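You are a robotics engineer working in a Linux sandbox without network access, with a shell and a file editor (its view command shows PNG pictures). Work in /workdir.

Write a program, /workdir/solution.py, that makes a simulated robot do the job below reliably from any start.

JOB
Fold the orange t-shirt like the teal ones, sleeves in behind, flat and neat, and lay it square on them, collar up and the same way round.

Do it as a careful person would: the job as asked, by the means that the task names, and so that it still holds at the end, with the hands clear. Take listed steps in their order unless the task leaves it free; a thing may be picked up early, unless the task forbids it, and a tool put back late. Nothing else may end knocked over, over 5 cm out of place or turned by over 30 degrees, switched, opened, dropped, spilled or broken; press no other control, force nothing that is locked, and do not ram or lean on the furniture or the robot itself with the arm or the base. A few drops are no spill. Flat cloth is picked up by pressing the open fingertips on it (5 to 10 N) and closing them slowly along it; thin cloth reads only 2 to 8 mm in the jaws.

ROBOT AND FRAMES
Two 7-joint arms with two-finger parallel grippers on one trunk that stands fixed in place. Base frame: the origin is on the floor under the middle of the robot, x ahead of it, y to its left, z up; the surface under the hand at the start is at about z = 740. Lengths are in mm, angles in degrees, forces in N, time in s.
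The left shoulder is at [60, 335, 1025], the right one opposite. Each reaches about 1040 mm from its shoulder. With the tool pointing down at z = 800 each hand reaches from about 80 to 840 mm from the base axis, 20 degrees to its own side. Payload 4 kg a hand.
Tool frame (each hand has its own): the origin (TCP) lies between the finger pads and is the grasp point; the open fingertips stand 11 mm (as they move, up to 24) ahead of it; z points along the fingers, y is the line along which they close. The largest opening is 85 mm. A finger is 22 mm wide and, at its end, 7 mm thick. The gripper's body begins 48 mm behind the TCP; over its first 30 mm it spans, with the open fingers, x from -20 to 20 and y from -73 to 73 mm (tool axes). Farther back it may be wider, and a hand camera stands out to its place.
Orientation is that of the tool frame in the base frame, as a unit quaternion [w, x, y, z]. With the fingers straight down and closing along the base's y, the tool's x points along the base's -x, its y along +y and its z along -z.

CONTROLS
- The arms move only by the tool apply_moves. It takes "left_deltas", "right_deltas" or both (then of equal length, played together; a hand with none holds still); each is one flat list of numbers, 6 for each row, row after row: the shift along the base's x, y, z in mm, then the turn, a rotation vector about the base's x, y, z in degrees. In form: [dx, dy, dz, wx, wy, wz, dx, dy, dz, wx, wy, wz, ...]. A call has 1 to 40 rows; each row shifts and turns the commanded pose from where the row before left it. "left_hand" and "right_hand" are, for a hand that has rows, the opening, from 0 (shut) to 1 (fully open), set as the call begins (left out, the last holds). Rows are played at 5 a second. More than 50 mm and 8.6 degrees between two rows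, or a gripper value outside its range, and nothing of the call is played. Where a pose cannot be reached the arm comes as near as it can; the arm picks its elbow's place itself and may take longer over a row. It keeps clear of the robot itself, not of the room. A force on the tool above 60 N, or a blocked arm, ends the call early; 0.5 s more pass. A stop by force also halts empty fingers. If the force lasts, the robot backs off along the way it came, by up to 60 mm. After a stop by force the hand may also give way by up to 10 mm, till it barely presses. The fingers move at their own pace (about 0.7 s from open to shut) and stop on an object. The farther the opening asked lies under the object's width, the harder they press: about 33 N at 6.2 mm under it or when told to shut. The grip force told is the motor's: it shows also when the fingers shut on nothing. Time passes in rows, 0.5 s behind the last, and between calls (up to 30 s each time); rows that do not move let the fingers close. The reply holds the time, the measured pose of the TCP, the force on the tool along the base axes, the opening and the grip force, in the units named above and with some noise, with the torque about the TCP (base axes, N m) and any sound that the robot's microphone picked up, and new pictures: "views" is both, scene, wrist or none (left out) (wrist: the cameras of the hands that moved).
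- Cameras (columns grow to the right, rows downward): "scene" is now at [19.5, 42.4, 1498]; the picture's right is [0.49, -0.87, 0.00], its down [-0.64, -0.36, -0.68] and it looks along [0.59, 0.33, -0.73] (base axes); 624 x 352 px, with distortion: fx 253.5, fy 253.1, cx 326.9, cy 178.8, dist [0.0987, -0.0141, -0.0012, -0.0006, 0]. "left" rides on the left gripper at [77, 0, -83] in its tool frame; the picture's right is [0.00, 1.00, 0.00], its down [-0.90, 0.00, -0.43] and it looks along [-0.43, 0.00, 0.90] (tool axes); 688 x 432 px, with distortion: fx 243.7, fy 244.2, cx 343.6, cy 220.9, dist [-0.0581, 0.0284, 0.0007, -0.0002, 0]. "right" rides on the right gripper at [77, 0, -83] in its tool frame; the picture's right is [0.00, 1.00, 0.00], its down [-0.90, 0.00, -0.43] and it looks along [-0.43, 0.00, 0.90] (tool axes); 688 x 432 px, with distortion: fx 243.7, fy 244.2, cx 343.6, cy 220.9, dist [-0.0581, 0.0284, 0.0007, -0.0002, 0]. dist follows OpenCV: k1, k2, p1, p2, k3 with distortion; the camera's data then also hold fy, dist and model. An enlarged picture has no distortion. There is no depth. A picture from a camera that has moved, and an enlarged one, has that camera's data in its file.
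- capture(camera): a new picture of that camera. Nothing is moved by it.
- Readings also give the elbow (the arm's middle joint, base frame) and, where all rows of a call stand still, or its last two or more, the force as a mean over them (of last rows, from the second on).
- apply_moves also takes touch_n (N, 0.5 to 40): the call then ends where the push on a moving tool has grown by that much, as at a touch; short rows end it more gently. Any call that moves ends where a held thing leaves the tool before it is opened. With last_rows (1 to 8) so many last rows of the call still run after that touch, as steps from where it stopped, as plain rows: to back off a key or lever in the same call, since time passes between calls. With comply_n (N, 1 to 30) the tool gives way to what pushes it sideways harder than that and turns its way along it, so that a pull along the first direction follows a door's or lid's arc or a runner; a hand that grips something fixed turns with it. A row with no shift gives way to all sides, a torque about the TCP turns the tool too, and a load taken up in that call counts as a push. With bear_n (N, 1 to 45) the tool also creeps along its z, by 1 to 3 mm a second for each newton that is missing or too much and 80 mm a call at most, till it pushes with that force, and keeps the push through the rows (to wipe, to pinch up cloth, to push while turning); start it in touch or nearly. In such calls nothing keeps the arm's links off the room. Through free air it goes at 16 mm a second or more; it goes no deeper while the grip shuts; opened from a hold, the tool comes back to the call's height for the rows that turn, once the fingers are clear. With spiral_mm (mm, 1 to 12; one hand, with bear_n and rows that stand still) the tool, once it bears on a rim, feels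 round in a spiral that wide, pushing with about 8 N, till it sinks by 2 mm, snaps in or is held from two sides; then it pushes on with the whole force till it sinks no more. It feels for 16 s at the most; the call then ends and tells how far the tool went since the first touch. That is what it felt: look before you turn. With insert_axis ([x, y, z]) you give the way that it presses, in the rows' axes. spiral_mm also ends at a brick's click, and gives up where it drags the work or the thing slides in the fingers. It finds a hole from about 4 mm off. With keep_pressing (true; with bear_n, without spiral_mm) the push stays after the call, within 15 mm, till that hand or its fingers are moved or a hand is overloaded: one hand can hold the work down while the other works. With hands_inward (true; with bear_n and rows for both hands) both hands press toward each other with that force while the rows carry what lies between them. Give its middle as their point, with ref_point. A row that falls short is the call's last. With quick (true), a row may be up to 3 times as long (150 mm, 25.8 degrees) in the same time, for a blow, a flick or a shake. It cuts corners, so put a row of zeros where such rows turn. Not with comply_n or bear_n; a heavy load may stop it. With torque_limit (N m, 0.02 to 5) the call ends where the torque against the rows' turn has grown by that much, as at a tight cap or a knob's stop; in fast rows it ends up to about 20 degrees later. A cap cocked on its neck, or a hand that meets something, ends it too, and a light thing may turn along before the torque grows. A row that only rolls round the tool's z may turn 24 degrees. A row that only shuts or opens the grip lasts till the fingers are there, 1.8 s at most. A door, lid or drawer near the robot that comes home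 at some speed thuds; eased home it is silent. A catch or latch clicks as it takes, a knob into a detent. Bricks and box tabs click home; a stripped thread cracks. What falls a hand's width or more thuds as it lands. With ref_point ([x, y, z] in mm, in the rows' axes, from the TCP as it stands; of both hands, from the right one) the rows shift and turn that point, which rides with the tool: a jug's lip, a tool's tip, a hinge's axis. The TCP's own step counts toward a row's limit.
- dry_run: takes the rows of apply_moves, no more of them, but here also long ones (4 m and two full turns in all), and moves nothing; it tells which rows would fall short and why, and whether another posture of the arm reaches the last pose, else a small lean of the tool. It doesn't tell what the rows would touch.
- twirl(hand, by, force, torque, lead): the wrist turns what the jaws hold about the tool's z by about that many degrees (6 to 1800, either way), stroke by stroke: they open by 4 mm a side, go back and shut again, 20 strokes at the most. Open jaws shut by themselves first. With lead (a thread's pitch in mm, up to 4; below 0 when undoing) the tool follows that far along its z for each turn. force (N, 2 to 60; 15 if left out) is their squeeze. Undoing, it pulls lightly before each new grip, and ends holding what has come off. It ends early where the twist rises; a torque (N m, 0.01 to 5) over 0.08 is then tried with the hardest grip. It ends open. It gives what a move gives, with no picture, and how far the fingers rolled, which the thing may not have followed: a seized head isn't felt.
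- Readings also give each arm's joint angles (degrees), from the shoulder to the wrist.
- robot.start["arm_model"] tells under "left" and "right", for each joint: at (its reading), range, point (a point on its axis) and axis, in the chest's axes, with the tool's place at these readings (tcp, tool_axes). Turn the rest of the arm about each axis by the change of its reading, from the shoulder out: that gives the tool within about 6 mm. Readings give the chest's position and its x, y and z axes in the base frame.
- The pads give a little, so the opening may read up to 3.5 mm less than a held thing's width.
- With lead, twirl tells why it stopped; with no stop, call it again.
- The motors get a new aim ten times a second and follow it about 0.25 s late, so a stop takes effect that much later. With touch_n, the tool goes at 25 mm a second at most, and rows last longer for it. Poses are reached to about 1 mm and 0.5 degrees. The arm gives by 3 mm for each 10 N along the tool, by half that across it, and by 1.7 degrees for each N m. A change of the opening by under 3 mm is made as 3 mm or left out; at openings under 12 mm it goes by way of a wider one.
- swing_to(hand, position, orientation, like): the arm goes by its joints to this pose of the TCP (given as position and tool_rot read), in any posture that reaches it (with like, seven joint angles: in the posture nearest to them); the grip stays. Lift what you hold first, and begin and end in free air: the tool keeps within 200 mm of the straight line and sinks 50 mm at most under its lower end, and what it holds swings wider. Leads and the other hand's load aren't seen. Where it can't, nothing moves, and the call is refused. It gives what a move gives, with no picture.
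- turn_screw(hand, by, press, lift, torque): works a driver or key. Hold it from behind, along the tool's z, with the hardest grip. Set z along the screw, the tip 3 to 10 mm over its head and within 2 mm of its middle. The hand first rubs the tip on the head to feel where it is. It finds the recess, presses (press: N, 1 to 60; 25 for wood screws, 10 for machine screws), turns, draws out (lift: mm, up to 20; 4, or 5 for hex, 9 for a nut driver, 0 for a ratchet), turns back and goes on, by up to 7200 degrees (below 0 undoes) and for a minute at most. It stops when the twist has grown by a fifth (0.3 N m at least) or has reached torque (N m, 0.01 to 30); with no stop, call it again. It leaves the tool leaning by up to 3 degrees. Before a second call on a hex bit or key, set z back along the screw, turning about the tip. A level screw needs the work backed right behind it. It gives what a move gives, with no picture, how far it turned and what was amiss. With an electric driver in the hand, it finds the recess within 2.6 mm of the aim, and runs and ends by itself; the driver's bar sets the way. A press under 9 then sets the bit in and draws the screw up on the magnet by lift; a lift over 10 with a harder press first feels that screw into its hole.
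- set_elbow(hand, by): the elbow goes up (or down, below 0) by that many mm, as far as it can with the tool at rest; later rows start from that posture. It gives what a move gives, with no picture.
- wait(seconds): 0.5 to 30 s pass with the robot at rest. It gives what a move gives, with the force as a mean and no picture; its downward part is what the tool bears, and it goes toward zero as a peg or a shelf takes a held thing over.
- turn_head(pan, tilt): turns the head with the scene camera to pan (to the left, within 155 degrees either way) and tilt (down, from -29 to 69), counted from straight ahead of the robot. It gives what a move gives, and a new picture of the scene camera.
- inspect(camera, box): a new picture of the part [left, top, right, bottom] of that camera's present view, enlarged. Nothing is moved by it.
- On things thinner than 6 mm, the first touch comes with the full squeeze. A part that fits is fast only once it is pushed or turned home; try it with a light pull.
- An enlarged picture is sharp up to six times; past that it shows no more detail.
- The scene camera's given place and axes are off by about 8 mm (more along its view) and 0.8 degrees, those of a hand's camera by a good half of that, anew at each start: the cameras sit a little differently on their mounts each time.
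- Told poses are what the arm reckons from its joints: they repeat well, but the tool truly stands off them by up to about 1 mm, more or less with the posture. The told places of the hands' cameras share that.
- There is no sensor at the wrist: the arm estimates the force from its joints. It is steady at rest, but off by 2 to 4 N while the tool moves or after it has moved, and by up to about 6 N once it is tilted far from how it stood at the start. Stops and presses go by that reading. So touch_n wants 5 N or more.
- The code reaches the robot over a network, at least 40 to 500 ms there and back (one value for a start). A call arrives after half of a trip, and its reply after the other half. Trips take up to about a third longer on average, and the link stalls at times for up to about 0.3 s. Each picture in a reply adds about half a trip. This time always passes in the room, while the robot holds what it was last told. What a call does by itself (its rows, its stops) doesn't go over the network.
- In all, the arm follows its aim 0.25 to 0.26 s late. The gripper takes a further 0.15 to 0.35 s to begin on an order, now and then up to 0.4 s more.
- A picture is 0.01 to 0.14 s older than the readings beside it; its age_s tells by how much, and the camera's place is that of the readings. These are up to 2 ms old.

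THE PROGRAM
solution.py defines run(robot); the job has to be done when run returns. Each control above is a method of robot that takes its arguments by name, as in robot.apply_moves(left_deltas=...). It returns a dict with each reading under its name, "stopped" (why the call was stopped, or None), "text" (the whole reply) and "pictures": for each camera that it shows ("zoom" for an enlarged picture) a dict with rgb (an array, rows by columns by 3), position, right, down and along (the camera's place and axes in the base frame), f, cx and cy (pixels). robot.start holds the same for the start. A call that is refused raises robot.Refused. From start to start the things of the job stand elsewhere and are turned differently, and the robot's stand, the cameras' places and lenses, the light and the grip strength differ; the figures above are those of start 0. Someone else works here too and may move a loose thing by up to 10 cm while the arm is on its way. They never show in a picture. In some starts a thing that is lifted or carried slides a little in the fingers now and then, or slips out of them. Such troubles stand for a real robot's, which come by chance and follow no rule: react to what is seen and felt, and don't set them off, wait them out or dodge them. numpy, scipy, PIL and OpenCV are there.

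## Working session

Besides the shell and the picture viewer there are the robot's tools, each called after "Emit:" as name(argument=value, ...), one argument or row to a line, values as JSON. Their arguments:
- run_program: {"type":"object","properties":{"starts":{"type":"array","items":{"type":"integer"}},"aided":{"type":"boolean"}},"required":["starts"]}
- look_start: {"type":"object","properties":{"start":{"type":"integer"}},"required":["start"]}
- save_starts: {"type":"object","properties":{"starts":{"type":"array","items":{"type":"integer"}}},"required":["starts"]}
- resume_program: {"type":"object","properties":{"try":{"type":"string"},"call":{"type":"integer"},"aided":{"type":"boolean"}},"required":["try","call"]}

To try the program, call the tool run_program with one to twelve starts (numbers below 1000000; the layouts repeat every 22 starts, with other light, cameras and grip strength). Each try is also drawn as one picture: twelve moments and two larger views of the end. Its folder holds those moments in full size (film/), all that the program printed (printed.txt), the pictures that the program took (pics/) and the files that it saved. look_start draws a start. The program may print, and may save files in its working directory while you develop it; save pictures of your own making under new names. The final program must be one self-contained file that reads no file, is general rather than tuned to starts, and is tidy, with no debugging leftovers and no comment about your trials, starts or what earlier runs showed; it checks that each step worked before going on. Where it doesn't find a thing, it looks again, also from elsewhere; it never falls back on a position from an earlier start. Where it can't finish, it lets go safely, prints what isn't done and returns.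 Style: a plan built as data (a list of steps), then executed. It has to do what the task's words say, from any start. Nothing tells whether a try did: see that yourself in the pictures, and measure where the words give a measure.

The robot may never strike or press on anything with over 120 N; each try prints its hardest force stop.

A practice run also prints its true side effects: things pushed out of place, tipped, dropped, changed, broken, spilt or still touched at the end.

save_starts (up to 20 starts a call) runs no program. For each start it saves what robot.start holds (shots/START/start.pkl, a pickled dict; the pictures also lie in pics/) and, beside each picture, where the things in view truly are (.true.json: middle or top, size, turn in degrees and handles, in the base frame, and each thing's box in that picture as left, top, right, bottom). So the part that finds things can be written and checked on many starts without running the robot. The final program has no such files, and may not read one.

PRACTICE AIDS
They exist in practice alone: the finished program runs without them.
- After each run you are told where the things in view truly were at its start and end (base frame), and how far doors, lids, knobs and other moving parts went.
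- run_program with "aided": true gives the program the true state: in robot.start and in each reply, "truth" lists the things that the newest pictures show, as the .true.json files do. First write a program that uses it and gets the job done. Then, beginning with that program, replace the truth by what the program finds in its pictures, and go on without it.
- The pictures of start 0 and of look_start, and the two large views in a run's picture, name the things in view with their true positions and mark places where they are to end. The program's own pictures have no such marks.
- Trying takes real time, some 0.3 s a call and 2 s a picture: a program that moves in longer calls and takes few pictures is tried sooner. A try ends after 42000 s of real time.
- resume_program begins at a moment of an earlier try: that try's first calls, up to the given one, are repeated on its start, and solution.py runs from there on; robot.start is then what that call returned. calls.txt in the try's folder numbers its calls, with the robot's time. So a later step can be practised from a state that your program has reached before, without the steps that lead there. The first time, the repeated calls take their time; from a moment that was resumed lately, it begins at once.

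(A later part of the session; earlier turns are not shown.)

```bash
cd /workdir && cat src/d_arms.py src/e_plan.py
```

```text
# ---------------------------------------------------------------- arms
# A pose is [x, y, z, yaw, lean_x, lean_y]: the place of the shut fingertips, the side on
# which the hand camera sits, and how the fingers lean away from straight down.

SHOULDER = {hand: np.array([60.0, 335.0 * SIDE[hand], 1025.0]) for hand in HANDS}
UPPER_ARM, FOREARM, WRIST_TO_TIP, TCP_TO_TIP = 421.0, 314.0, 334.0, 24.0
WRIST_REACH, TIP_REACH = 728.0, 1057.0
FULL_OPENING = 85.0
ROW_SHIFT, ROW_TURN = 44.0, 8.0
LEANS = np.array([p for p in itertools.product(range(-84, 85, 4), repeat=2) if np.hypot(*p) <= 85], float)

# Balls that enclose a hand: place in the tool's axes from the fingertips, and radius.
HAND_BALLS = np.array([(0, 25, -15, 25), (0, -25, -15, 25), (0, 42, -78, 32), (0, -42, -78, 32), (0, 0, -135, 48),
                       *((75, y, -120, 27) for y in (-68, -23, 23, 68)), (55, 0, -195, 42),
                       *((0, 0, z, 50) for z in (-200, -270, -334))], float)
BALL_RADII = np.r_[HAND_BALLS[:, 3], 4 * [88], 3 * [55]]  # hand, upper arm, forearm


def pointing(lean):
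    tilt = np.radians(length(lean))[..., None]
    return np.concatenate([np.sin(tilt) * unit(heading(lean)), -np.cos(tilt)], -1)


def leaning(lean):
    return Rotation.from_rotvec(lean @ [[0, -1, 0], [1, 0, 0]], degrees=True)


def tool_rotation(pose):
    rolled = Rotation.from_rotvec(pose[..., 3:4] * [0, 0, 1], degrees=True)
    return leaning(pose[..., 4:]) * rolled * Rotation.from_rotvec([np.pi, 0, 0])


def tool_place(pose):
    return pose[:3] - TCP_TO_TIP * pointing(pose[4:])


def corner_drop(lean):
    """How far the lowest corner of leaning fingertips lies under their middle."""
    return 11 * np.sin(np.radians(length(lean)))


def bearing(hand, place):
    return heading(np.asarray(place)[..., :2] - SHOULDER[hand][:2])


def posture(hand, tip, lean):
    """Elbow, wrist, and whether the arm takes this pose at ease with its elbow up."""
    along = pointing(lean)
    wrist = tip - WRIST_TO_TIP * along
    span = length(wrist - SHOULDER[hand])[..., None]
    out = (wrist - SHOULDER[hand]) / span
    across = np.cross([0, 0, 1], out)
    across /= length(across)[..., None] + 1e-9
    foot = np.minimum((UPPER_ARM ** 2 - FOREARM ** 2 + span ** 2) / (2 * span), UPPER_ARM)
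    elbow = SHOULDER[hand] + foot * out + np.sqrt(UPPER_ARM ** 2 - foot ** 2) * np.cross(out, across)
    forearm = (wrist - elbow) / length(wrist - elbow)[..., None]
    easy = (span[..., 0] > 270) & (span[..., 0] < 712) & (wrist[..., 0] > 170)
    easy &= ((forearm * along).sum(-1) > -0.29) & ((np.cross(forearm, along) * across).sum(-1) > 0.3)
    return elbow, wrist, easy


def plain_joints(hand, pose):
    """The joint angles that give a pose with the elbow up."""
    elbow, wrist, _ = posture(hand, pose[:3], pose[4:])
    toward = bearing(hand, wrist)
    upper, fore = (heading([limb[2], limb[:2] @ unit(toward)]) for limb in (elbow - SHOULDER[hand], wrist - elbow))
    forearm = Rotation.from_euler("ZY", [toward, fore], degrees=True)
    twist, bend, roll = (forearm.inv() * tool_rotation(pose)).as_euler("ZYZ", degrees=True)
    return np.array([-SIDE[hand] * toward, upper, 0, fore - upper, SIDE[hand] * twist, bend, SIDE[hand] * wrap(roll + 180)])


def pose_at(hand, xy, height, yaw, lean=(0, 0)):
    """The pose at a height over the table, leaning as nearly as wished as the arm allows."""
    tip, leans = lifted(xy, height), np.vstack([lean, LEANS])
    _, wrist, easy = posture(hand, tip, leans)
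    short = np.maximum(length(wrist - SHOULDER[hand]) - WRIST_REACH, 0)
    return np.r_[tip, yaw, leans[np.argmin(length(leans - lean) + 1000 * ~easy + 50 * short)]]


def least_lean(hand, tips, line=None):
    """The smallest lean out or in, roughly along `line` if given, that reaches each place; 120 where none does."""
    tips = np.asarray(tips, float)
    off = 0 if line is None else wrap(bearing(hand, tips) - line, 180)
    out = unit(bearing(hand, tips) - off + np.clip(off, -15, 15))
    tilt = np.full(tips.shape[:-1], 120.0)
    for trial in sorted(range(-18, 67, 6), key=abs, reverse=True):
        tilt = np.where(posture(hand, tips, trial * out)[2], trial, tilt)
    return tilt[..., None] * out


def strain(left, right, closing=None):
    """How awkward it is to have both hands at these places: leaning far, or arms close.

    To pinch there, `closing` is the angle between the fingers' travel and the line of the hands.
    """
    cost, limbs, uppers = 0, [], []
    for hand, tips in zip(HANDS, (left, right)):
        lean = least_lean(hand, tips, None if closing is None else heading(left - right) + closing + 90)
        low = tips[..., 2] < TABLE_Z + 100
        cost = cost + (length(lean) / np.where(low, 20, 45)) ** 2 + 30 * (length(lean) > 90)
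        elbow, wrist, _ = posture(hand, tips, lean)
        limbs.append(np.concatenate([np.linspace(elbow, wrist, 4), np.linspace(wrist, tips, 4)[1:]]))
        uppers.append(np.linspace(SHOULDER[hand], elbow, 4)[:3])
    gap = np.min([length(a[:, None] - b).min((0, 1)) - thicker for a, b, thicker in (
        (*limbs, 0), (uppers[0], limbs[1], 35), (uppers[1], limbs[0], 35))], 0)
    cost = cost + (np.maximum(np.minimum(210, 0.9 * length(left - right)) - gap, 0) / 25) ** 2
    return cost + (np.maximum(90 - (left - right)[..., 1], 0) / 55) ** 2


def balls(hand, poses):
    """The middles of the balls that enclose a hand and its arm, for each of some poses."""
    poses = np.array(poses)
    elbow, wrist, _ = posture(hand, poses[:, :3], poses[:, 4:])
    arm = np.concatenate([np.linspace(SHOULDER[hand], elbow, 5)[:4], np.linspace(elbow, wrist, 4)[:3]])
    tool = poses[:, None, :3] + HAND_BALLS[:, :3] @ tool_rotation(poses).inv().as_matrix()
    return np.concatenate([tool, arm.swapaxes(0, 1)], 1)


def clearance(lefts, rights):
    """The gap between the two hands and arms, for each of some left poses with each of some right ones."""
    a, b = balls("left", lefts), balls("right", rights)
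    gaps = cdist(a.reshape(-1, 3), b.reshape(-1, 3)).reshape(*a.shape[:2], *b.shape[:2])
    return ((gaps - BALL_RADII[:, None, None]).min(1) - BALL_RADII).min(2)


def easiest(options):
    """From each hand's poses and their costs, the cheapest that keep clear of each other, and the cost."""
    alone = {hand: poses[costs.argmin()] for hand, (poses, costs) in options.items()}
    if len(alone) == 1 or clearance([alone["left"]], [alone["right"]]).min() > 32:
        return alone, sum(costs.min() for _, costs in options.values())
    (lefts, left_costs), (rights, right_costs) = (options[hand] for hand in HANDS)
    gap = clearance(lefts, rights)
    cost = left_costs[:, None] + right_costs + (np.maximum(32 - gap, 0) / 15) ** 2 + 1000 * (gap < 10)
    left, right = np.unravel_index(cost.argmin(), cost.shape)
    return {"left": lefts[left], "right": rights[right]}, cost.min()


@dataclass
class Pinch:
    """Where to pinch and along which line; `later` lists (place, turn) pairs to be reached with that grip."""
    place: np.ndarray
    closing: float
    slack: float = 15
    later: list = field(default_factory=list)
    camera_side: float = None
    lean: tuple = (0, 0)

    def options(self, hand, most=120):
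        """The easiest poses with both fingertips on the table, and their costs."""
        swerve, flip, tilt = (a.ravel() for a in np.meshgrid(
            np.arange(-4, 5) * self.slack / 1.5, np.arange(-3, 4, 2) * 90, np.arange(-56, 57, 4)))
        yaw = wrap(self.closing) + flip + swerve
        leans = tilt[:, None] * unit(yaw)
        tips = lifted(np.tile(self.place, (len(yaw), 1)), corner_drop(leans))
        easy = posture(hand, tips, leans)[2] & (tilt > -40)
        cost = (swerve / self.slack) ** 2 + (length(leans - self.lean) / 22) ** 2 + 1000 * ~easy
        for place, turn in [(self.place, 0), *self.later]:
            roll = np.abs(yaw + turn - bearing(hand, place))
            cost += (roll / 200) ** 2 + (np.maximum(roll - 128, 0) / 12) ** 2
        if self.camera_side is not None:
            cost += 1 - np.cos(np.radians(yaw - self.camera_side))
        best = np.argsort(cost)[:most]
        return np.c_[tips, yaw, leans][best], cost[best]


def pinch_poses(pinches):
    return easiest({hand: pinch.options(hand) for hand, pinch in pinches.items()})


def raised(pose, by):
    return pose + [0, 0, by, 0, 0, 0]


def shifted(hand, pose, by=(0, 0), up=0):
    return pose_at(hand, pose[:2] + by, pose[2] - TABLE_Z + up, pose[3], pose[4:])


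def pair_angle(left, right):
    """The direction from the right hand to the left, counted so that the arms never cross."""
    return 90 + wrap(heading(left - right) - 90)


def parted(poses, apart=290, height=125):
    """The two poses, moved so far from each other and from the table that either hand can roll freely."""
    line = poses["left"][:2] - poses["right"][:2]
    step = max(apart - length(line), 0) / 2 * unit(heading(line))
    return {hand: shifted(hand, pose, SIDE[hand] * step, max(TABLE_Z + height - pose[2], 0))
            for hand, pose in poses.items()}


def leaned_apart(poses):
    """The poses, leaning away from each other if the hands or arms would be too close."""
    if len(poses) < 2 or clearance([poses["left"]], [poses["right"]]).min() > 18:
        return poses
    changes, options = 1.5 * LEANS[length(LEANS) < 27], {}
    for hand, pose in poses.items():
        possible = changes[posture(hand, pose[:3], pose[4:] + changes)[2] | ~changes.any(1)]
        options[hand] = pose + np.pad(possible, ((0, 0), (4, 0))), (length(possible) / 16) ** 2
    return easiest(options)[0]


def detoured(start, end, depth=2):
    """Stations after `start` up to `end`, leaning the hands apart in between where they would pass too close."""
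    middle = {hand: (start[hand] + end[hand]) / 2 for hand in end}
    if len(end) < 2 or not depth or clearance([middle["left"]], [middle["right"]]).min() > 5:
        return [end]
    middle = leaned_apart(middle)
    return detoured(start, middle, depth - 1) + detoured(middle, end, depth - 1)


def in_step(*stations):
    """Ways for the hands from stations, each of which gives a pose for every hand."""
    stations = [leaned_apart(station) for station in stations]
    return {hand: [station[hand] for station in stations] for hand in stations[0]}


class Arms:
    """Moves the hands through poses and checks that they got there."""

    def __init__(self, robot):
        self.robot, self.reading = robot, robot.start

    def pose(self, hand):
        w, x, y, z = self.reading[hand + "_tool_rot"]
        turn = Rotation.from_quat([x, y, z, w])
        along = turn.apply([0, 0, 1])
        tip = np.array(self.reading[hand + "_position"]) + TCP_TO_TIP * along
        lean = np.degrees(np.arccos(np.clip(-along[2], -1, 1))) * unit(heading(along))
        yaw = heading((leaning(lean).inv() * turn).apply([1, 0, 0]))
        forearm = heading(tip - WRIST_TO_TIP * along - self.reading[hand + "_elbow"])
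        about = forearm - SIDE[hand] * self.reading[hand + "_joint angles"][6]
        return np.r_[tip, about + wrap(yaw - about), lean]

    def poses(self):
        return {hand: self.pose(hand) for hand in HANDS}

    def span(self):
        return length(self.pose("left")[:3] - self.pose("right")[:3])

    def width(self, hand):
        return self.reading[hand + "_gripper_width"]

    def holds(self, hand):
        return 0.8 < self.width(hand) < 20

    def check_hold(self, hands):
        for hand in hands:
            if not self.holds(hand):
                raise Setback(f"no cloth in the {hand} hand")

    def rows(self, ways, pace):
        stations = [self.poses()]
        for poses in zip(*ways.values()):
            stations += detoured(stations[-1], dict(zip(ways, poses)))
        ways = {hand: np.array([station[hand] for station in stations]) for hand in ways}
        legs = np.array([np.diff(way, axis=0) for way in ways.values()])
        counts = np.maximum(length(legs[..., :3]) / ROW_SHIFT, length(legs[..., 3:]) / ROW_TURN).max(0)
        rows, gaps = [], []
        for leg, count in enumerate(counts):
            if count < 0.03 and leg + 1 < len(counts):
                continue
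            for n in itertools.count(max(int(np.ceil(count / pace)), 1)):
                chains = {hand: np.linspace(way[leg], way[leg + 1], n + 1) for hand, way in ways.items()}
                part = np.array([[np.r_[tool_place(b) - tool_place(a),
                                        (tool_rotation(b) * tool_rotation(a).inv()).as_rotvec(degrees=True)]
                                  for a, b in zip(chain, chain[1:])] for chain in chains.values()])
                if length(part[..., 3:]).max() <= 1.05 * ROW_TURN * max(pace, 1):
                    break
            rows.append(part.round(4))
            gaps.extend(clearance(*(chains.get(hand, [self.pose(hand)] * (n + 1)) for hand in HANDS)).diagonal())
        if min(gaps) < min(gaps[0], 0) - 3:
            raise Setback("the hands would meet")
        return np.concatenate(rows, axis=1)

    def move(self, ways, pace=1.0, opening=None, **options):
        """Lead each hand of `ways` through its poses, all in step."""
        rows, starts = self.rows(ways, pace), self.poses()
        if opening is not None:
            options.update({hand + "_hand": opening / FULL_OPENING for hand in ways})
        if pace > 1:
            options["quick"] = True
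        for first in range(0, rows.shape[1], 40):
            deltas = {hand + "_deltas": part[first:first + 40].ravel().tolist() for hand, part in zip(ways, rows)}
            self.reading = self.robot.apply_moves(**deltas, **options)
            why = self.reading["stopped"]
            if why:
                self.back_off(dict(zip(ways, rows)), starts)
                raise Setback(f"a move ended early ({why})")
        for hand, way in ways.items():
            if "bear_n" not in options and length(self.pose(hand)[:3] - way[-1][:3]) > 35:
                raise Setback(f"the {hand} hand fell short")

    def back_off(self, rows, starts):
        """Undo the last three of the rows that were played before a stop."""
        played = 1 + np.argmin(sum(length(tool_place(starts[hand]) + np.cumsum(part[:, :3], 0) - tool_place(self.pose(hand)))
                                   for hand, part in rows.items()))
        self.reading = self.robot.apply_moves(**{
            hand + "_deltas": (np.repeat(part[:played][:-4:-1], 3, 0) / -3).ravel().tolist() for hand, part in rows.items()})

    def grip(self, hands, opening, **options):
        """Set the opening with the hands at rest."""
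        for hand in hands:
            options.update({hand + "_deltas": [0.0] * 6, hand + "_hand": opening / FULL_OPENING})
        self.reading = self.robot.apply_moves(**options)

    def travel(self, poses, **options):
        """Bring the open, empty hands to these poses, well apart on the way."""
        first, last = parted(self.poses()), parted(poses)
        rolled = {hand: np.r_[pose[:3], last[hand][3] - bearing(hand, last[hand]) + bearing(hand, pose), pose[4:]]
                  for hand, pose in first.items()}
        midway = parted({hand: (rolled[hand] + last[hand]) / 2 + [0, 10 * SIDE[hand], 0, 0, 0, 0] for hand in HANDS})
        self.move(in_step(first, rolled, midway, last), pace=2.5, opening=FULL_OPENING)
        for hand in HANDS:
            self.square_up(hand)
        self.move(in_step(poses, poses), pace=2, **options)

    def square_up(self, hand):
        """Bring an arm back to its plain posture if its elbow has wandered to one side."""
        pose = self.pose(hand)
        astray = length(posture(hand, pose[:3], pose[4:])[0] - self.reading[hand + "_elbow"])
        if astray > 60 or abs(self.reading[hand + "_joint angles"][2]) > 55:
            x, y, z, w = tool_rotation(pose).as_quat()
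            with contextlib.suppress(self.robot.Refused):
                self.reading = self.robot.swing_to(hand=hand, position=tool_place(pose).tolist(),
                                                   orientation=[w, x, y, z], like=plain_joints(hand, pose).tolist())

    def stretch(self, angle, expected):
        """Move the hands apart along a line until the cloth between them pulls; gives their distance then.

        The force reading is noisy, so a pull short of the expected distance only counts if it comes twice.
        """
        found = 0
        for _ in range(4):
            steps = np.r_[np.full(int(np.clip((LONGEST - self.span()) / 10, 1, 39)), 5.0), -2]
            rows = {hand + "_deltas": np.outer(SIDE[hand] * steps, np.r_[unit(angle), 0, 0, 0, 0]).ravel().tolist()
                    for hand in HANDS}
            self.reading = self.robot.apply_moves(**rows, touch_n=5, last_rows=1)
            self.check_hold(HANDS)
            if self.span() < found + 30:
                break
            found = self.span()
            if found > expected:
                break
        return found

    def pinch(self, poses, opening, thickness, force):
        """From above: press the open fingertips on the cloth and close them along it."""
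        self.move({hand: [raised(pose, thickness + 12), raised(pose, thickness)] for hand, pose in poses.items()},
                  opening=opening)
        self.move({hand: [raised(pose, thickness - 2)] * 2 for hand, pose in poses.items()}, bear_n=force)
        self.grip(poses, 0, bear_n=force)

    def release(self, hands, opening=26, sweep=(0, 0)):
        """Open, brush along the cloth by `sweep`, and draw the fingers back and up."""
        self.grip(hands, opening)
        poses = {hand: shifted(hand, self.pose(hand), sweep) for hand in hands}
        back = {hand: -30 * pointing(pose[4:]) for hand, pose in poses.items()}
        self.move(in_step(poses, *({hand: shifted(hand, poses[hand], back[hand][:2], back[hand][2] + up)
                                    for hand in hands} for up in (5, 48))))


# ---------------------------------------------------------------- where to work

def share_out(a, b, height=0, closing=None):
    """The cost of giving way `a` to the left hand and `b` to the right, and the other way round."""
    a, b = lifted(a, height), lifted(b, height)
    return np.stack([strain(a, b, closing).max(-1), strain(b, a, closing).max(-1)])


def handed(pinches):
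    """Two pinches, each given to the hand that does it with less strain, and the cost."""
    a, b = (pinch.place[None] for pinch in pinches)
    choices = [dict(zip(hands, pinches)) for hands in (HANDS, HANDS[::-1])]
    costs = share_out(a, b) + [pinch_poses(choice)[1] for choice in choices]
    return choices[costs.argmin()], costs.min()


def hands_at(pile):
    """The hands for the pile's left and right side, such that the arms don't cross."""
    return HANDS if unit(pile.angle) @ (pile.origin + [400, 0]) > 0 else HANDS[::-1]


class Sites:
    """The frames in which an outline fits on the table clear of the pile, and a cost for tight ones."""

    def __init__(self, table, pile, outline, most=900):
        self.table, self.pile, outline = table, pile, np.asarray(outline, float)
        points = np.concatenate([np.linspace(a, b, 5) for a, b in zip(outline, np.roll(outline, 1, 0))])
        points = np.vstack([points, (points + outline.mean(0)) / 2])
        x, y, angle = (a.ravel() for a in np.meshgrid(
            np.arange(380, 720, 25), np.arange(-600, 601, 30), np.arange(-180, 180, 15)))
        self.angle, self.axes = angle, unit(np.stack([angle - 90, angle], -1))
        self.origin = np.c_[x, y] - outline.mean(0) @ self.axes
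        cost = self.tightness(points)
        keep = np.argsort(cost + np.hypot(x - 450, y) / 400)[:most]
        self.angle, self.axes, self.origin, self.cost = angle[keep], self.axes[keep], self.origin[keep], cost[keep]

    def world(self, points):
        return self.origin[:, None] + np.asarray(points, float) @ self.axes

    def tightness(self, points, wanted=45):
        places = self.world(points)
        room = np.minimum(-self.table.outside(places).max(1), self.pile.outside(places).min(1) - 15)
        return (np.maximum(wanted - room, 0) / 20) ** 2

    def pinching(self, a, b, closing=90):
        """The cost of pinching at `a` with the left hand and `b` with the right, and the other way round."""
        return share_out(self.world([a]), self.world([b]), 0, closing)

    def frame(self, index):
        return Frame(self.origin[index], float(self.angle[index]))


@dataclass
class Laying:
    """How to lay the shirt out: it hangs `drop` long, and the hands end at the site's origin, in line along `angle`."""
    pinches: dict
    site: Frame
    angle: float
    drop: float
    cost: float


def plan_laying(pinches, sites, half, drop, way, rough, exact=lambda site: 0):
    """The best site for cloth held `half` to either side of its origin.

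    With `way` 0 the left hand has the end on the site's left, with 1 the other, with None either.
    What follows there costs `rough` for each site; the likeliest sites are then weighed by `exact`.
    """
    run, first = drop + 50, pair_angle(pinches["left"].place, pinches["right"].place)
    tracks = [sites.world([(x, run), (x, run / 2), (x, 0)]) for x in (-half, half)]
    angles = 90 + wrap(sites.angle + np.array([[90], [-90]]) - 90)
    costs = share_out(*tracks, [drop, drop / 2, 0]) + (np.maximum(np.abs(angles - 90) - 70, 0) / 12) ** 2
    costs += sites.cost + sites.tightness([(-80, run), (0, run), (80, run)], 20) + rough
    if way is not None:
        costs[1 - way] = np.inf
    plans, count, at_least = [], Counter(), 1.1 * pinch_poses(pinches)[1]
    for choice in zip(*np.unravel_index(np.argsort(costs, None), costs.shape)):
        site, angle = sites.frame(choice[1]), float(angles[choice])
        if plans and costs[choice] + at_least >= min(plan.cost for plan in plans):
            break
        count[site.angle] += 1
        if count[site.angle] in (1, 3, 7):
            held = {hand: replace(pinch, later=[(site.world((0, y)) + SIDE[hand] * half * unit(angle), angle - first)
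                                                for y in (0, run)]) for hand, pinch in pinches.items()}
            plans.append(Laying(held, site, angle, drop, costs[choice] + pinch_poses(held)[1] + exact(site)))
    return min(plans, key=lambda plan: plan.cost)


def keeping_face(left, right, body):
    """The way of laying out that leaves the same face up, for a shirt that lies toward `body` from the hands."""
    return int((body - left) @ unit(heading(left - right) + 90) > 0)
```

```bash
cd /workdir && cat src/f_job.py src/g_steps.py
```

```text
# ---------------------------------------------------------------- looking and taking hold

class Job:
    """The robot and what it knows of the table, the pile and the shirt."""

    def __init__(self, robot):
        self.robot, self.arms = robot, Arms(robot)
        self.mounts = {camera: np.zeros(6) for camera in ("scene",) + HANDS}
        self.table = self.pile = self.pile_height = None
        self.teal = self.shirt = None  # the latest sightings
        self.frame, self.folded = None, ()  # the spread shirt's frame, and which of its sides are folded
        self.tries = Counter()

    def views(self, reading):
        return [View(camera, picture, self.mounts[camera]) for camera, picture in reading["pictures"].items()]

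    def aside(self, hand, places):
        """A pose in which a hand waits, clear of these places."""
        out = max(SIDE[hand] * place[1] for place in places) + 350
        end = (SIDE[hand] * self.table.corners()[:, 1]).max()
        place = np.array([380, SIDE[hand] * max(350, min(out, end))])
        return pose_at(hand, place, 300, bearing(hand, place))

    def go(self, poses, **options):
        """Bring hands to poses; a hand with none waits aside."""
        self.arms.travel({hand: poses[hand] if hand in poses else self.aside(hand, poses.values()) for hand in HANDS},
                         **options)

    def view_over(self, place, distance, yaw=None):
        """A picture from the nearer hand, held over a place."""
        hand = "left" if place[1] > 0 else "right"
        toward = bearing(hand, place)
        yaw = toward if yaw is None else toward + wrap(yaw - toward, 180)
        nearer = np.array([0, 25, 50, 100])[:, None]
        tips = lifted(place - (70 - 0.07 * distance) * unit(yaw), 0) - (distance - nearer)[..., None] * pointing(LEANS)
        cost = length(LEANS) + nearer / 3 + 1000 * ~posture(hand, tips, LEANS)[2]
        best = np.unravel_index(cost.argmin(), cost.shape)
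        self.go({hand: np.r_[tips[best], yaw, LEANS[best[1]]]})
        return self.views(self.robot.capture(camera=hand))[0]

    def enlarged(self, sighting):
        view = sighting.view
        pixels = view.project(sighting.outline, sighting.z)
        box = np.r_[np.maximum(pixels.min(0) - 20, 0), np.minimum(pixels.max(0) + 20, view.rgb.shape[1::-1])]
        reply = self.robot.inspect(camera=view.camera, box=box.astype(int).tolist())
        view = View(view.camera, reply["pictures"]["zoom"], self.mounts[view.camera])
        return Sighting(view, sighting.colour, sighting.centre, sighting.z, self.table)

    def look(self, colour, near, height, distance, yaw=None):
        """Map a cloth from above, moving the camera until all of it is in view."""
        for more in (0, 50, 100):
            sighting = Sighting(self.view_over(near, distance + more, yaw), colour, near, TABLE_Z + height, self.table)
            if sighting.open_edge.all():
                return self.enlarged(sighting)
            near = Box.around(sighting.outline).origin
        raise Setback(f"the {colour} cloth is not in full view")

    def look_at_shirt(self, near, distance=530, yaw=None):
        height = self.pile_height + 10 if self.pile.outside(near) < 0 else 4
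        self.shirt = self.look("orange", near, height, distance, yaw)

    def look_at_pile(self, near):
        self.teal = self.look("teal", near, 0.7 * (self.pile_height or 0), 330)
        self.pile = pile_box(self.teal)

    def spot(self, colour, views):
        """The middle of the cloth of this colour on the table, if the views show any."""
        places = np.concatenate([view.locate(np.argwhere(morph(view.colours()[colour], cv2.MORPH_OPEN, 2))[:, ::-1],
                                             TABLE_Z + 25) for view in views])
        places = places[self.table.outside(places) < 0]
        return np.median(places, 0) if len(places) > 200 else None

    def search(self, colour):
        """Look over the table from the head and both hands, then also to the sides, until the cloth shows."""
        for pan in (0, 35, -35):
            self.robot.turn_head(pan=pan, tilt=56)
            self.go({hand: overlooking(hand, pan) for hand in HANDS}, views="both")
            place = self.spot(colour, self.views(self.arms.reading))
            if place is not None:
                return place
        raise Setback(f"no {colour} cloth is to be seen on the table")

    def take(self, pinches, opening, thickness=3, hover=70, force=7, thinnest=0.8):
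        """Pinch the shirt if it still lies as seen, a second time where too little was caught; gives the poses."""
        arms = self.arms
        poses, cost = pinch_poses(pinches)
        if cost >= 1000:
            raise Setback("the cloth cannot be reached there")
        self.go({hand: shifted(hand, pose, up=hover) for hand, pose in poses.items()}, views="wrist")
        shift, turn = self.shirt.drift(self.views(arms.reading))
        if length(shift) > 14 or abs(turn) > 4:
            raise Setback("the shirt no longer lies where it was seen")
        arms.pinch(poses, opening, thickness, force)
        thin = [hand for hand in poses if arms.width(hand) < thinnest]
        if thin:
            arms.grip(thin, opening)
            arms.move({hand: [raised(poses[hand], thickness + 20)] for hand in thin})
            arms.pinch({hand: poses[hand] for hand in thin}, opening + 12, thickness, force + 2)
        arms.check_hold(poses)
        return poses


def overlooking(hand, pan=0):
    """A pose from which a hand's camera sees much of the table."""
    return pose_at(hand, [476, 380 * SIDE[hand] + 3 * pan], 437, pan, 15 * unit(pan))


def find_table(job):
    """Measure the table, and learn from its edges how the cameras sit on their mounts."""
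    arms = job.arms
    views = job.views(job.robot.start)
    yaws = {hand: arms.pose(hand)[3] for hand in HANDS}
    arms.move({hand: [pose_at(hand, [430, 330 * SIDE[hand]], 386, share * yaws[hand]) for share in (1, 0.5, 0.5)]
               for hand in HANDS}, pace=2.5, views="wrist")
    views += job.views(arms.reading)
    arms.move({hand: 2 * [overlooking(hand)] for hand in HANDS}, pace=2.5, views="wrist")
    views += job.views(arms.reading)
    for pan in (0, 25, -25):
        views += job.views(job.robot.turn_head(pan=pan, tilt=56))
        table = table_outline(views[-1])
        if table is not None:
            job.table, job.mounts = calibrate(views, table)
            return
    raise Setback("the table is not in view")


def find_pile(job):
    """Measure the pile; its height comes from seeing the print on it from two places."""
    if job.table is None:
        find_table(job)
    job.look_at_pile(job.search("teal"))
    first, hand = job.teal, job.teal.view.camera
    job.go({hand: shifted(hand, job.arms.pose(hand), (0, -150 * SIDE[hand]))})
    view = job.views(job.robot.capture(camera=hand))[0]
    second = job.enlarged(Sighting(view, "teal", first.centre, first.z, job.table))
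    if len(second.print) < 0.8 * len(first.print):
        raise Setback("the pile is not in full view")
    heights = np.arange(150.0)
    a, b = (seen.view.locate(seen.view.project(seen.print.mean(0), seen.z), TABLE_Z + heights[:, None])
            for seen in (first, second))
    height = heights[length(a - b).argmin()] + COLLAR_RISE
    job.pile = pile_box(Sighting(first.view, "teal", first.centre, TABLE_Z + 0.7 * height, job.table))
    job.pile_height = height


def find_shirt(job):
    job.look_at_shirt(job.search("orange"), 440)


# ---------------------------------------------------------------- spreading

def trail(job, hand):
    """Let the shirt hang from one hand, then draw it out in a line on the table and let go."""
    arms, other = job.arms, OTHER[hand]
    sites = Sites(job.table, job.pile, [(-70, -20), (70, -20), (130, LONGEST), (-130, LONGEST)])
    way, heights = [(0, LONGEST), (0, LONGEST / 2), (0, 30), (0, 0)], [LONGEST + 10, LONGEST / 2 - 15, 25, 8]
    cost = sites.cost + sites.pinching((0, 0), (0, LONGEST - 40)).min(0)
    site = sites.frame(np.argmin(cost + (length(least_lean(hand, lifted(sites.world(way), heights))).max(1) / 25) ** 2))
    pose = arms.pose(hand)
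    roll, waiting = pose[3] - bearing(hand, pose), job.aside(other, [pose, *site.world(way)])
    clear = parted(arms.poses())
    waiting[3] += clear[other][3] - bearing(other, clear[other])
    aloft = SHOULDER[hand][:2] + min(length(pose[:2] - SHOULDER[hand][:2]), 700) * unit(bearing(hand, pose))
    arms.move(in_step(clear, *({hand: pose_at(hand, place, height, bearing(hand, place) + roll), other: waiting}
                               for place, height in zip([aloft, *site.world(way)], [LONGEST + 60, *heights]))))
    arms.release([hand])
    return site.world((0, LONGEST / 2))


def tip_pinch(tip, centre, inset=17):
    return Pinch(tip.place + inset * unit(tip.inward), tip.inward + 90, 35, camera_side=heading(tip.place - centre))


def shake_out(job):
    """Take the shirt by one tip, near the collar if it is folded, so that all its folds fall out."""
    shirt, pile = job.shirt, job.pile
    collar = unit(pile.angle) * (pile.outside(shirt.centre) < 0)
    choices = [({hand: tip_pinch(tip, shirt.centre, 12)}, tip) for tip in shirt.tips(0.48) for hand in HANDS
               if job.table.outside(tip.place) < -5]
    if not choices:
        raise Setback("the shirt shows no tip to take it by")
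    pinches, tip = min(choices, key=lambda c: pinch_poses(c[0])[1] + 20 * c[1].cover - c[1].place @ collar / 5)
    (hand, pinch), = pinches.items()
    thickness = job.pile_height + 25 if pile.outside(pinch.place) < 30 else 8
    job.take(pinches, 30, thickness, hover=150)
    job.look_at_shirt(trail(job, hand), 570)


def held_pair(middle, angle, span, height, yaws):
    """Both hands holding a line of cloth; `yaws` are counted from that line."""
    poses = {hand: pose_at(hand, middle + SIDE[hand] * span / 2 * unit(angle), height, yaws[hand] + angle)
             for hand in HANDS}
    return {hand: raised(pose, corner_drop(pose[4:])) for hand, pose in poses.items()}


def lay_out(job, plan, span, stretch, **grip):
    """Lift the shirt and lay it out, with the hands `span` apart or, with `stretch`, as far as the cloth lets them."""
    arms, site, angle, drop = job.arms, plan.site, plan.angle, plan.drop
    left, right = (plan.pinches[hand].place for hand in HANDS)
    middle, apart, first, run = (left + right) / 2, length(left - right), pair_angle(left, right), drop + 50
    poses = job.take(plan.pinches, **grip)
    yaws = {hand: poses[hand][3] - first for hand in HANDS}
    aloft, turned = (middle + site.world((0, run))) / 2, np.clip((first + angle) / 2, 50, 130)
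    aloft[0] = min(aloft[0], 520)
    slack = np.clip(apart - 25, min(apart + 20, 230), 440) if stretch else span
    room = max(span - slack, 0) + 50 * stretch
    wide = held_pair(aloft, turned, slack + room, drop + 15, yaws)
    arms.move(in_step({hand: shifted(hand, poses[hand], -SIDE[hand] * unit(first), 80) for hand in HANDS},
                      {hand: shifted(hand, wide[hand], -SIDE[hand] * room / 2 * unit(turned)) for hand in HANDS}))
    arms.check_hold(HANDS)
    if stretch:
        span = arms.stretch(turned, span)
    arms.move(in_step(*(held_pair(place, line, span, drop + 15, yaws)
                        for place, line in ((aloft, turned), (site.world((0, run)), angle)))))
    arms.check_hold(HANDS)
    arms.move(in_step(*(held_pair(site.world((0, y)), angle, span, height, yaws)
                        for y, height in ((run / 2 + 15, drop / 2), (50, 30), (0, 7)))))
    arms.release(HANDS)


def farthest_tips(shirt):
    return max(itertools.combinations(shirt.tips(), 2), key=lambda pair: length(pair[0].place - pair[1].place),
               default=None)


def open_out(job):
    """Lay the shirt out by two of its corners, print up, or failing those by the two tips farthest apart."""
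    shirt, way = job.shirt, None
    pairs = {name: pair for name, pair in free_pairs(shirt).items() if name != "hem"}
    name = next(iter(pairs), None)
    given = [tip_pinch(tip, shirt.centre) for tip in pairs.get(name) or farthest_tips(shirt)]
    pinches, _ = handed(given)
    if name:
        left, right = CORNER_PAIRS[name][::1 if pinches["left"] is given[0] else -1]
        way = keeping_face(left, right, np.array([0, 200])) ^ face_down(shirt)
    elif len(shirt.print) > 50:  # between the sleeves, the print lies to one side and the body to the other
        way = 1 - keeping_face(pinches["left"].place, pinches["right"].place, shirt.print.mean(0))
    sites = Sites(job.table, job.pile, [(-230, -20), (230, -20), (180, 330), (-180, 330)])
    later = sites.pinching((-140, 280), (140, 280), 0).min(0) + sites.pinching((-220, 0), (220, 0)).min(0) / 4
    plan = plan_laying(pinches, sites, 210, 360, way, later)
    lay_out(job, plan, 410, stretch=True, opening=30, hover=140)
    job.look_at_shirt(plan.site.world((0, 150)), 530, plan.site.angle)


def lay_by_hem(job):
    """Lay the shirt out by the two corners of its hem."""
    shirt = job.shirt
    ends = np.array([tip.place for tip in free_pairs(shirt)["hem"]])
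    up = heading(ends[1] - ends[0]) + 90
    hem = Frame(ends.mean(0), up if (shirt.centre - ends[0]) @ unit(up) > 0 else up + 180)
    half = length(ends[1] - ends[0]) / 2 - HEM_GRIP[0]
    pinches, _ = handed([Pinch(shirt.edge(hem.world((x, 40)), hem.angle + 180, HEM_GRIP[1]), hem.angle + 90, 20)
                         for x in (-half, half)])
    sites = Sites(job.table, job.pile, SHIRT)
    # The wrists roll least if the end that is to point away from the robot goes to the hand farther from the pile.
    collar_left = (hands_at(job.pile) == HANDS) == (job.pile.origin[1] < job.table.origin[1])
    later = np.min([sites.pinching((x, 10), (x, 400)) for x in (-85, 85)], 0)
    later[int(not collar_left)] += 8
    way = keeping_face(pinches["left"].place, pinches["right"].place, shirt.centre)
    plan = plan_laying(pinches, sites, 140, 440, way, later.min(0))
    lay_out(job, plan, 2 * (HEM[0] - HEM_GRIP[0]) - 8, stretch=True, opening=HEM_OPENING)
    job.look_at_shirt(plan.site.world((0, 205)), 570, plan.site.angle)


HEM_GRIP, HEM_OPENING = (17, 15), 34

# ---------------------------------------------------------------- folding

FOLD_LINE = (74, 85)  # from the middle, at hem and shoulder; wide flaps at the hem stay shut when the strip hangs
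SECOND_NARROWER, TAUT, SIDE_OPENING = 7, 6, 38
SECOND_UP = [(0.08, 0.28), (0.42, 0.7), (0.92, 0.93), (0.92, 0.93)]
SECOND_DOWN = [(0.72, 0.78), (0.32, 0.38), (0.08, 0.14), (0, 0.045)]


def fold_line(y):
    return np.interp(y, [0, 420], FOLD_LINE)


def folded_outline(sides):
    outline = along_outline(SHIRT, 6)
    for side in sides:
        outline[:, 0] = side * np.minimum(side * outline[:, 0], fold_line(outline[:, 1]))
    return outline


def fold_line_ends(job, side, narrower=0):
    """The places to pinch on a side's fold line, at the hem and at the shoulder."""
    ends = job.frame.world([(side * (fold_line(y) - narrower), y) for y in (0, 420)])
    return [job.shirt.edge(ends.mean(0), heading(end - ends.mean(0)), inset) for end, inset in zip(ends, (18, 13))]


def halving_pinches(job, strip, half):
    """The pinches to either side of a strip's middle, each leaning as its hand will have to at the pile."""
    goal = Frame(job.pile.world((0, -job.pile.size[1] / 2)), job.pile.angle)
    grips = np.array([(-half if hand == hands_at(job.pile)[0] else half, 0) for hand in HANDS])
    turn, pinches = pair_angle(*goal.world(grips)) - pair_angle(*strip.world(grips)), {}
    for hand, grip in zip(HANDS, grips):
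        lean = pose_at(hand, goal.world(grip + [0, 100]), job.pile_height + 100, 0)[4:] @ goal.axes()[0]
        pinches[hand] = Pinch(strip.world(grip), strip.angle, 8, [(goal.world(grip), turn)],
                              lean=np.clip(lean, -28, 28) * strip.axes()[0])
    return pinches


def plan_first_side(job, side, hands):
    """How to lay the shirt down on one side, held on that side's fold line by these hands at hem and shoulder."""
    ends = fold_line_ends(job, side)
    pinches = {hand: Pinch(place, job.frame.angle + 90, 9) for hand, place in zip(hands, ends)}
    left, right = (pinches[hand].place for hand in HANDS)
    half, width = length(left - right) / 2, fold_line(210)

    def on_site(points):
        points = np.asarray(points, float)
        return np.stack([side * (points[..., 1] - 18 - half), width - side * points[..., 0]], -1)

    def exact(site):
        strip = Frame(site.world(on_site((0, 210))), site.angle - 90 * side)
        return (handed([Pinch(place, site.angle, 9) for place in site.world(other_line)])[1]
                + pinch_poses(halving_pinches(job, strip, 56))[1])

    other_line = on_site([(-side * width, 18), (-side * width, 410)])
    sites = Sites(job.table, job.pile, on_site(np.minimum(SHIRT, [width, np.inf]) * [side, 1]))
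    rough = sites.pinching(*on_site([(-56, 210), (56, 210)]))[int(hands_at(job.pile) != HANDS)]
    rough += sites.pinching(*other_line).min(0) + share_out(left[None], right[None])[0]
    return plan_laying(pinches, sites, half, 330, keeping_face(left, right, job.shirt.centre), rough, exact)


def fold_first_side(job):
    """Lift the shirt on one fold line, so that this side falls in behind, and lay it down on that side."""
    plan = min((plan_first_side(job, side, hands) for side in (-1, 1) for hands in (HANDS, HANDS[::-1])),
               key=lambda plan: plan.cost)
    span = length(plan.pinches["left"].place - plan.pinches["right"].place) + TAUT
    lay_out(job, plan, span, stretch=False, opening=SIDE_OPENING, thinnest=2.7)
    job.look_at_shirt(plan.site.world((0, 150)), 430, plan.site.angle)


def fold_second_side(job):
    """Lift the other fold line until its sleeve hangs free, then lay it back down over the sleeve."""
    arms, frame, side = job.arms, job.frame, -job.folded[0]
    inward = unit(frame.angle + 90 * side)
    pinches, _ = handed([Pinch(place, frame.angle + 90, 9, later=[(place + 160 * inward, 0)])
                         for place in fold_line_ends(job, side, SECOND_NARROWER)])
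    poses = job.take(pinches, SIDE_OPENING, thinnest=2.7)
    apart = TAUT / 2 * unit(heading(poses["left"] - poses["right"]))
    places = {hand: frame.world(np.clip(frame.local(pose[:2]), [-200, 35], [200, 385])) for hand, pose in poses.items()}
    widths = {hand: length(job.shirt.edge(place, heading(inward)) - place) for hand, place in places.items()}

    def way(shares):
        """Through places given across and above the strip, as shares of its width."""
        return in_step(*({hand: shifted(hand, pose, SIDE[hand] * apart + x * widths[hand] * inward, z * widths[hand])
                          for hand, pose in poses.items()} for x, z in shares))

    arms.move(way(SECOND_UP), pace=0.8)
    arms.check_hold(HANDS)
    arms.move(way(SECOND_DOWN), pace=0.7)
    arms.release(HANDS)
    job.look_at_shirt(frame.world((0, 215)), 330, frame.angle + 90)


HALF_INSET, HALF_OPENING, HALF_FORCE, HALF_SWEEP = 30, 50, 8, 0
HALF_UP = [(0, 60), (0, 280)]
HALF_DOWN = [(256, 240, 0), (228, 212, 0), (126, 135, 6), (54, 55, 16), (28, 11, 20)]


def into_reach(tips, pivot):
    """The two hands' places, swung about a pivot in their common plane until both arms reach them."""
    axis = np.cross(*(tips - pivot))
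    for angle in sorted(np.arange(-24, 24.1, 0.5), key=abs):
        swung = pivot + Rotation.from_rotvec(angle * axis / length(axis), degrees=True).apply(tips - pivot)
        if all(length(tip - SHOULDER[hand]) < TIP_REACH for hand, tip in zip(HANDS, swung)):
            return swung
    raise Setback("the pile is out of reach")


def fold_onto_pile(job):
    """Lift the strip at its middle so that it hangs double, and lay it on the pile with the hem underneath."""
    job.look_at_pile(job.pile.origin)
    arms, frame, pile, top = job.arms, job.frame, job.pile, job.pile_height
    fold = frame.world((0, frame.local(job.shirt.outline)[:, 1].max() - pile.size[1]))
    edges = np.array([job.shirt.edge(fold, frame.angle + turn) for turn in (90, -90)])
    strip, goal = Frame(edges.mean(0), frame.angle), Frame(pile.world((0, -pile.size[1] / 2)), pile.angle)
    pinches = halving_pinches(job, strip, max(length(edges[1] - edges[0]) / 2 - HALF_INSET, 54))
    grips = strip.local([pinches[hand].place for hand in HANDS])
    first = pair_angle(*strip.world(grips))
    turn = pair_angle(*goal.world(grips)) - first
    poses = job.take(pinches, HALF_OPENING, 6, force=HALF_FORCE, thinnest=4)

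    def station(at, ahead, height, tilt=0, laying=False):
        """The hands over a frame, `ahead` toward the collar and with the fingers tilted that way."""
        tips = lifted(at.world(grips + [0, ahead]), height)
        if laying:
            collar = lifted(at.world((0, pile.size[1])), top)
            tips = into_reach(tips, collar + (collar - tips.mean(0)) / 4)
        line = pair_angle(*tips)
        placed = {hand: pose_at(hand, tip[:2], tip[2] - TABLE_Z, poses[hand][3] + line - first,
                                poses[hand][4:] @ strip.axes().T @ at.axes() + tilt * unit(at.angle))
                  for hand, tip in zip(HANDS, tips)}
        return {hand: raised(pose, corner_drop(pose[4:])) for hand, pose in placed.items()}

    def laying():
        return [station(goal, ahead, top + height, tilt, True) for ahead, height, tilt in HALF_DOWN]

    arms.move(in_step(*(station(strip, *place) for place in HALF_UP)), pace=0.7)
    arms.check_hold(HANDS)
    start, end = strip.world((0, HALF_UP[-1][0])), np.mean([pose[:2] for pose in laying()[0].values()], 0)
    over = [station(Frame(start + share * (end - start), strip.angle + share * turn), 0, top + HALF_DOWN[0][1])
            for share in (0.25, 0.5, 0.75)]
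    arms.move(in_step(*over, *2 * laying()[:1]), pace=0.8, views="wrist")
    arms.check_hold(HANDS)
    shift, twist = job.teal.drift(job.views(arms.reading))
    moved = length(shift) > 15 or abs(twist) > 6
    if moved:
        goal = Frame(pile.origin + shift - pile.size[1] / 2 * unit(pile.angle + twist), pile.angle + twist)
    arms.move(in_step(*laying()[0 if moved else 1:]), pace=0.56)
    short = goal.local((arms.pose("left") + arms.pose("right"))[:2] / 2)[0]
    hands = list(HANDS)
    if abs(short) > 10:  # the far hand lets go and the near one draws the fold the rest of the way
        near = hands_at(pile)[int(short < 0)]
        arms.release([OTHER[near]], 30)
        arms.move({near: [shifted(near, arms.pose(near), -short * goal.axes()[0])]}, pace=0.3)
        hands = [near]
    arms.release(hands, 30, -HALF_SWEEP * unit(goal.angle))
    job.pile = Box(goal.world((0, pile.size[1] / 2)), goal.angle, pile.size)
    job.look_at_shirt(job.pile.origin, 345, goal.angle)
```

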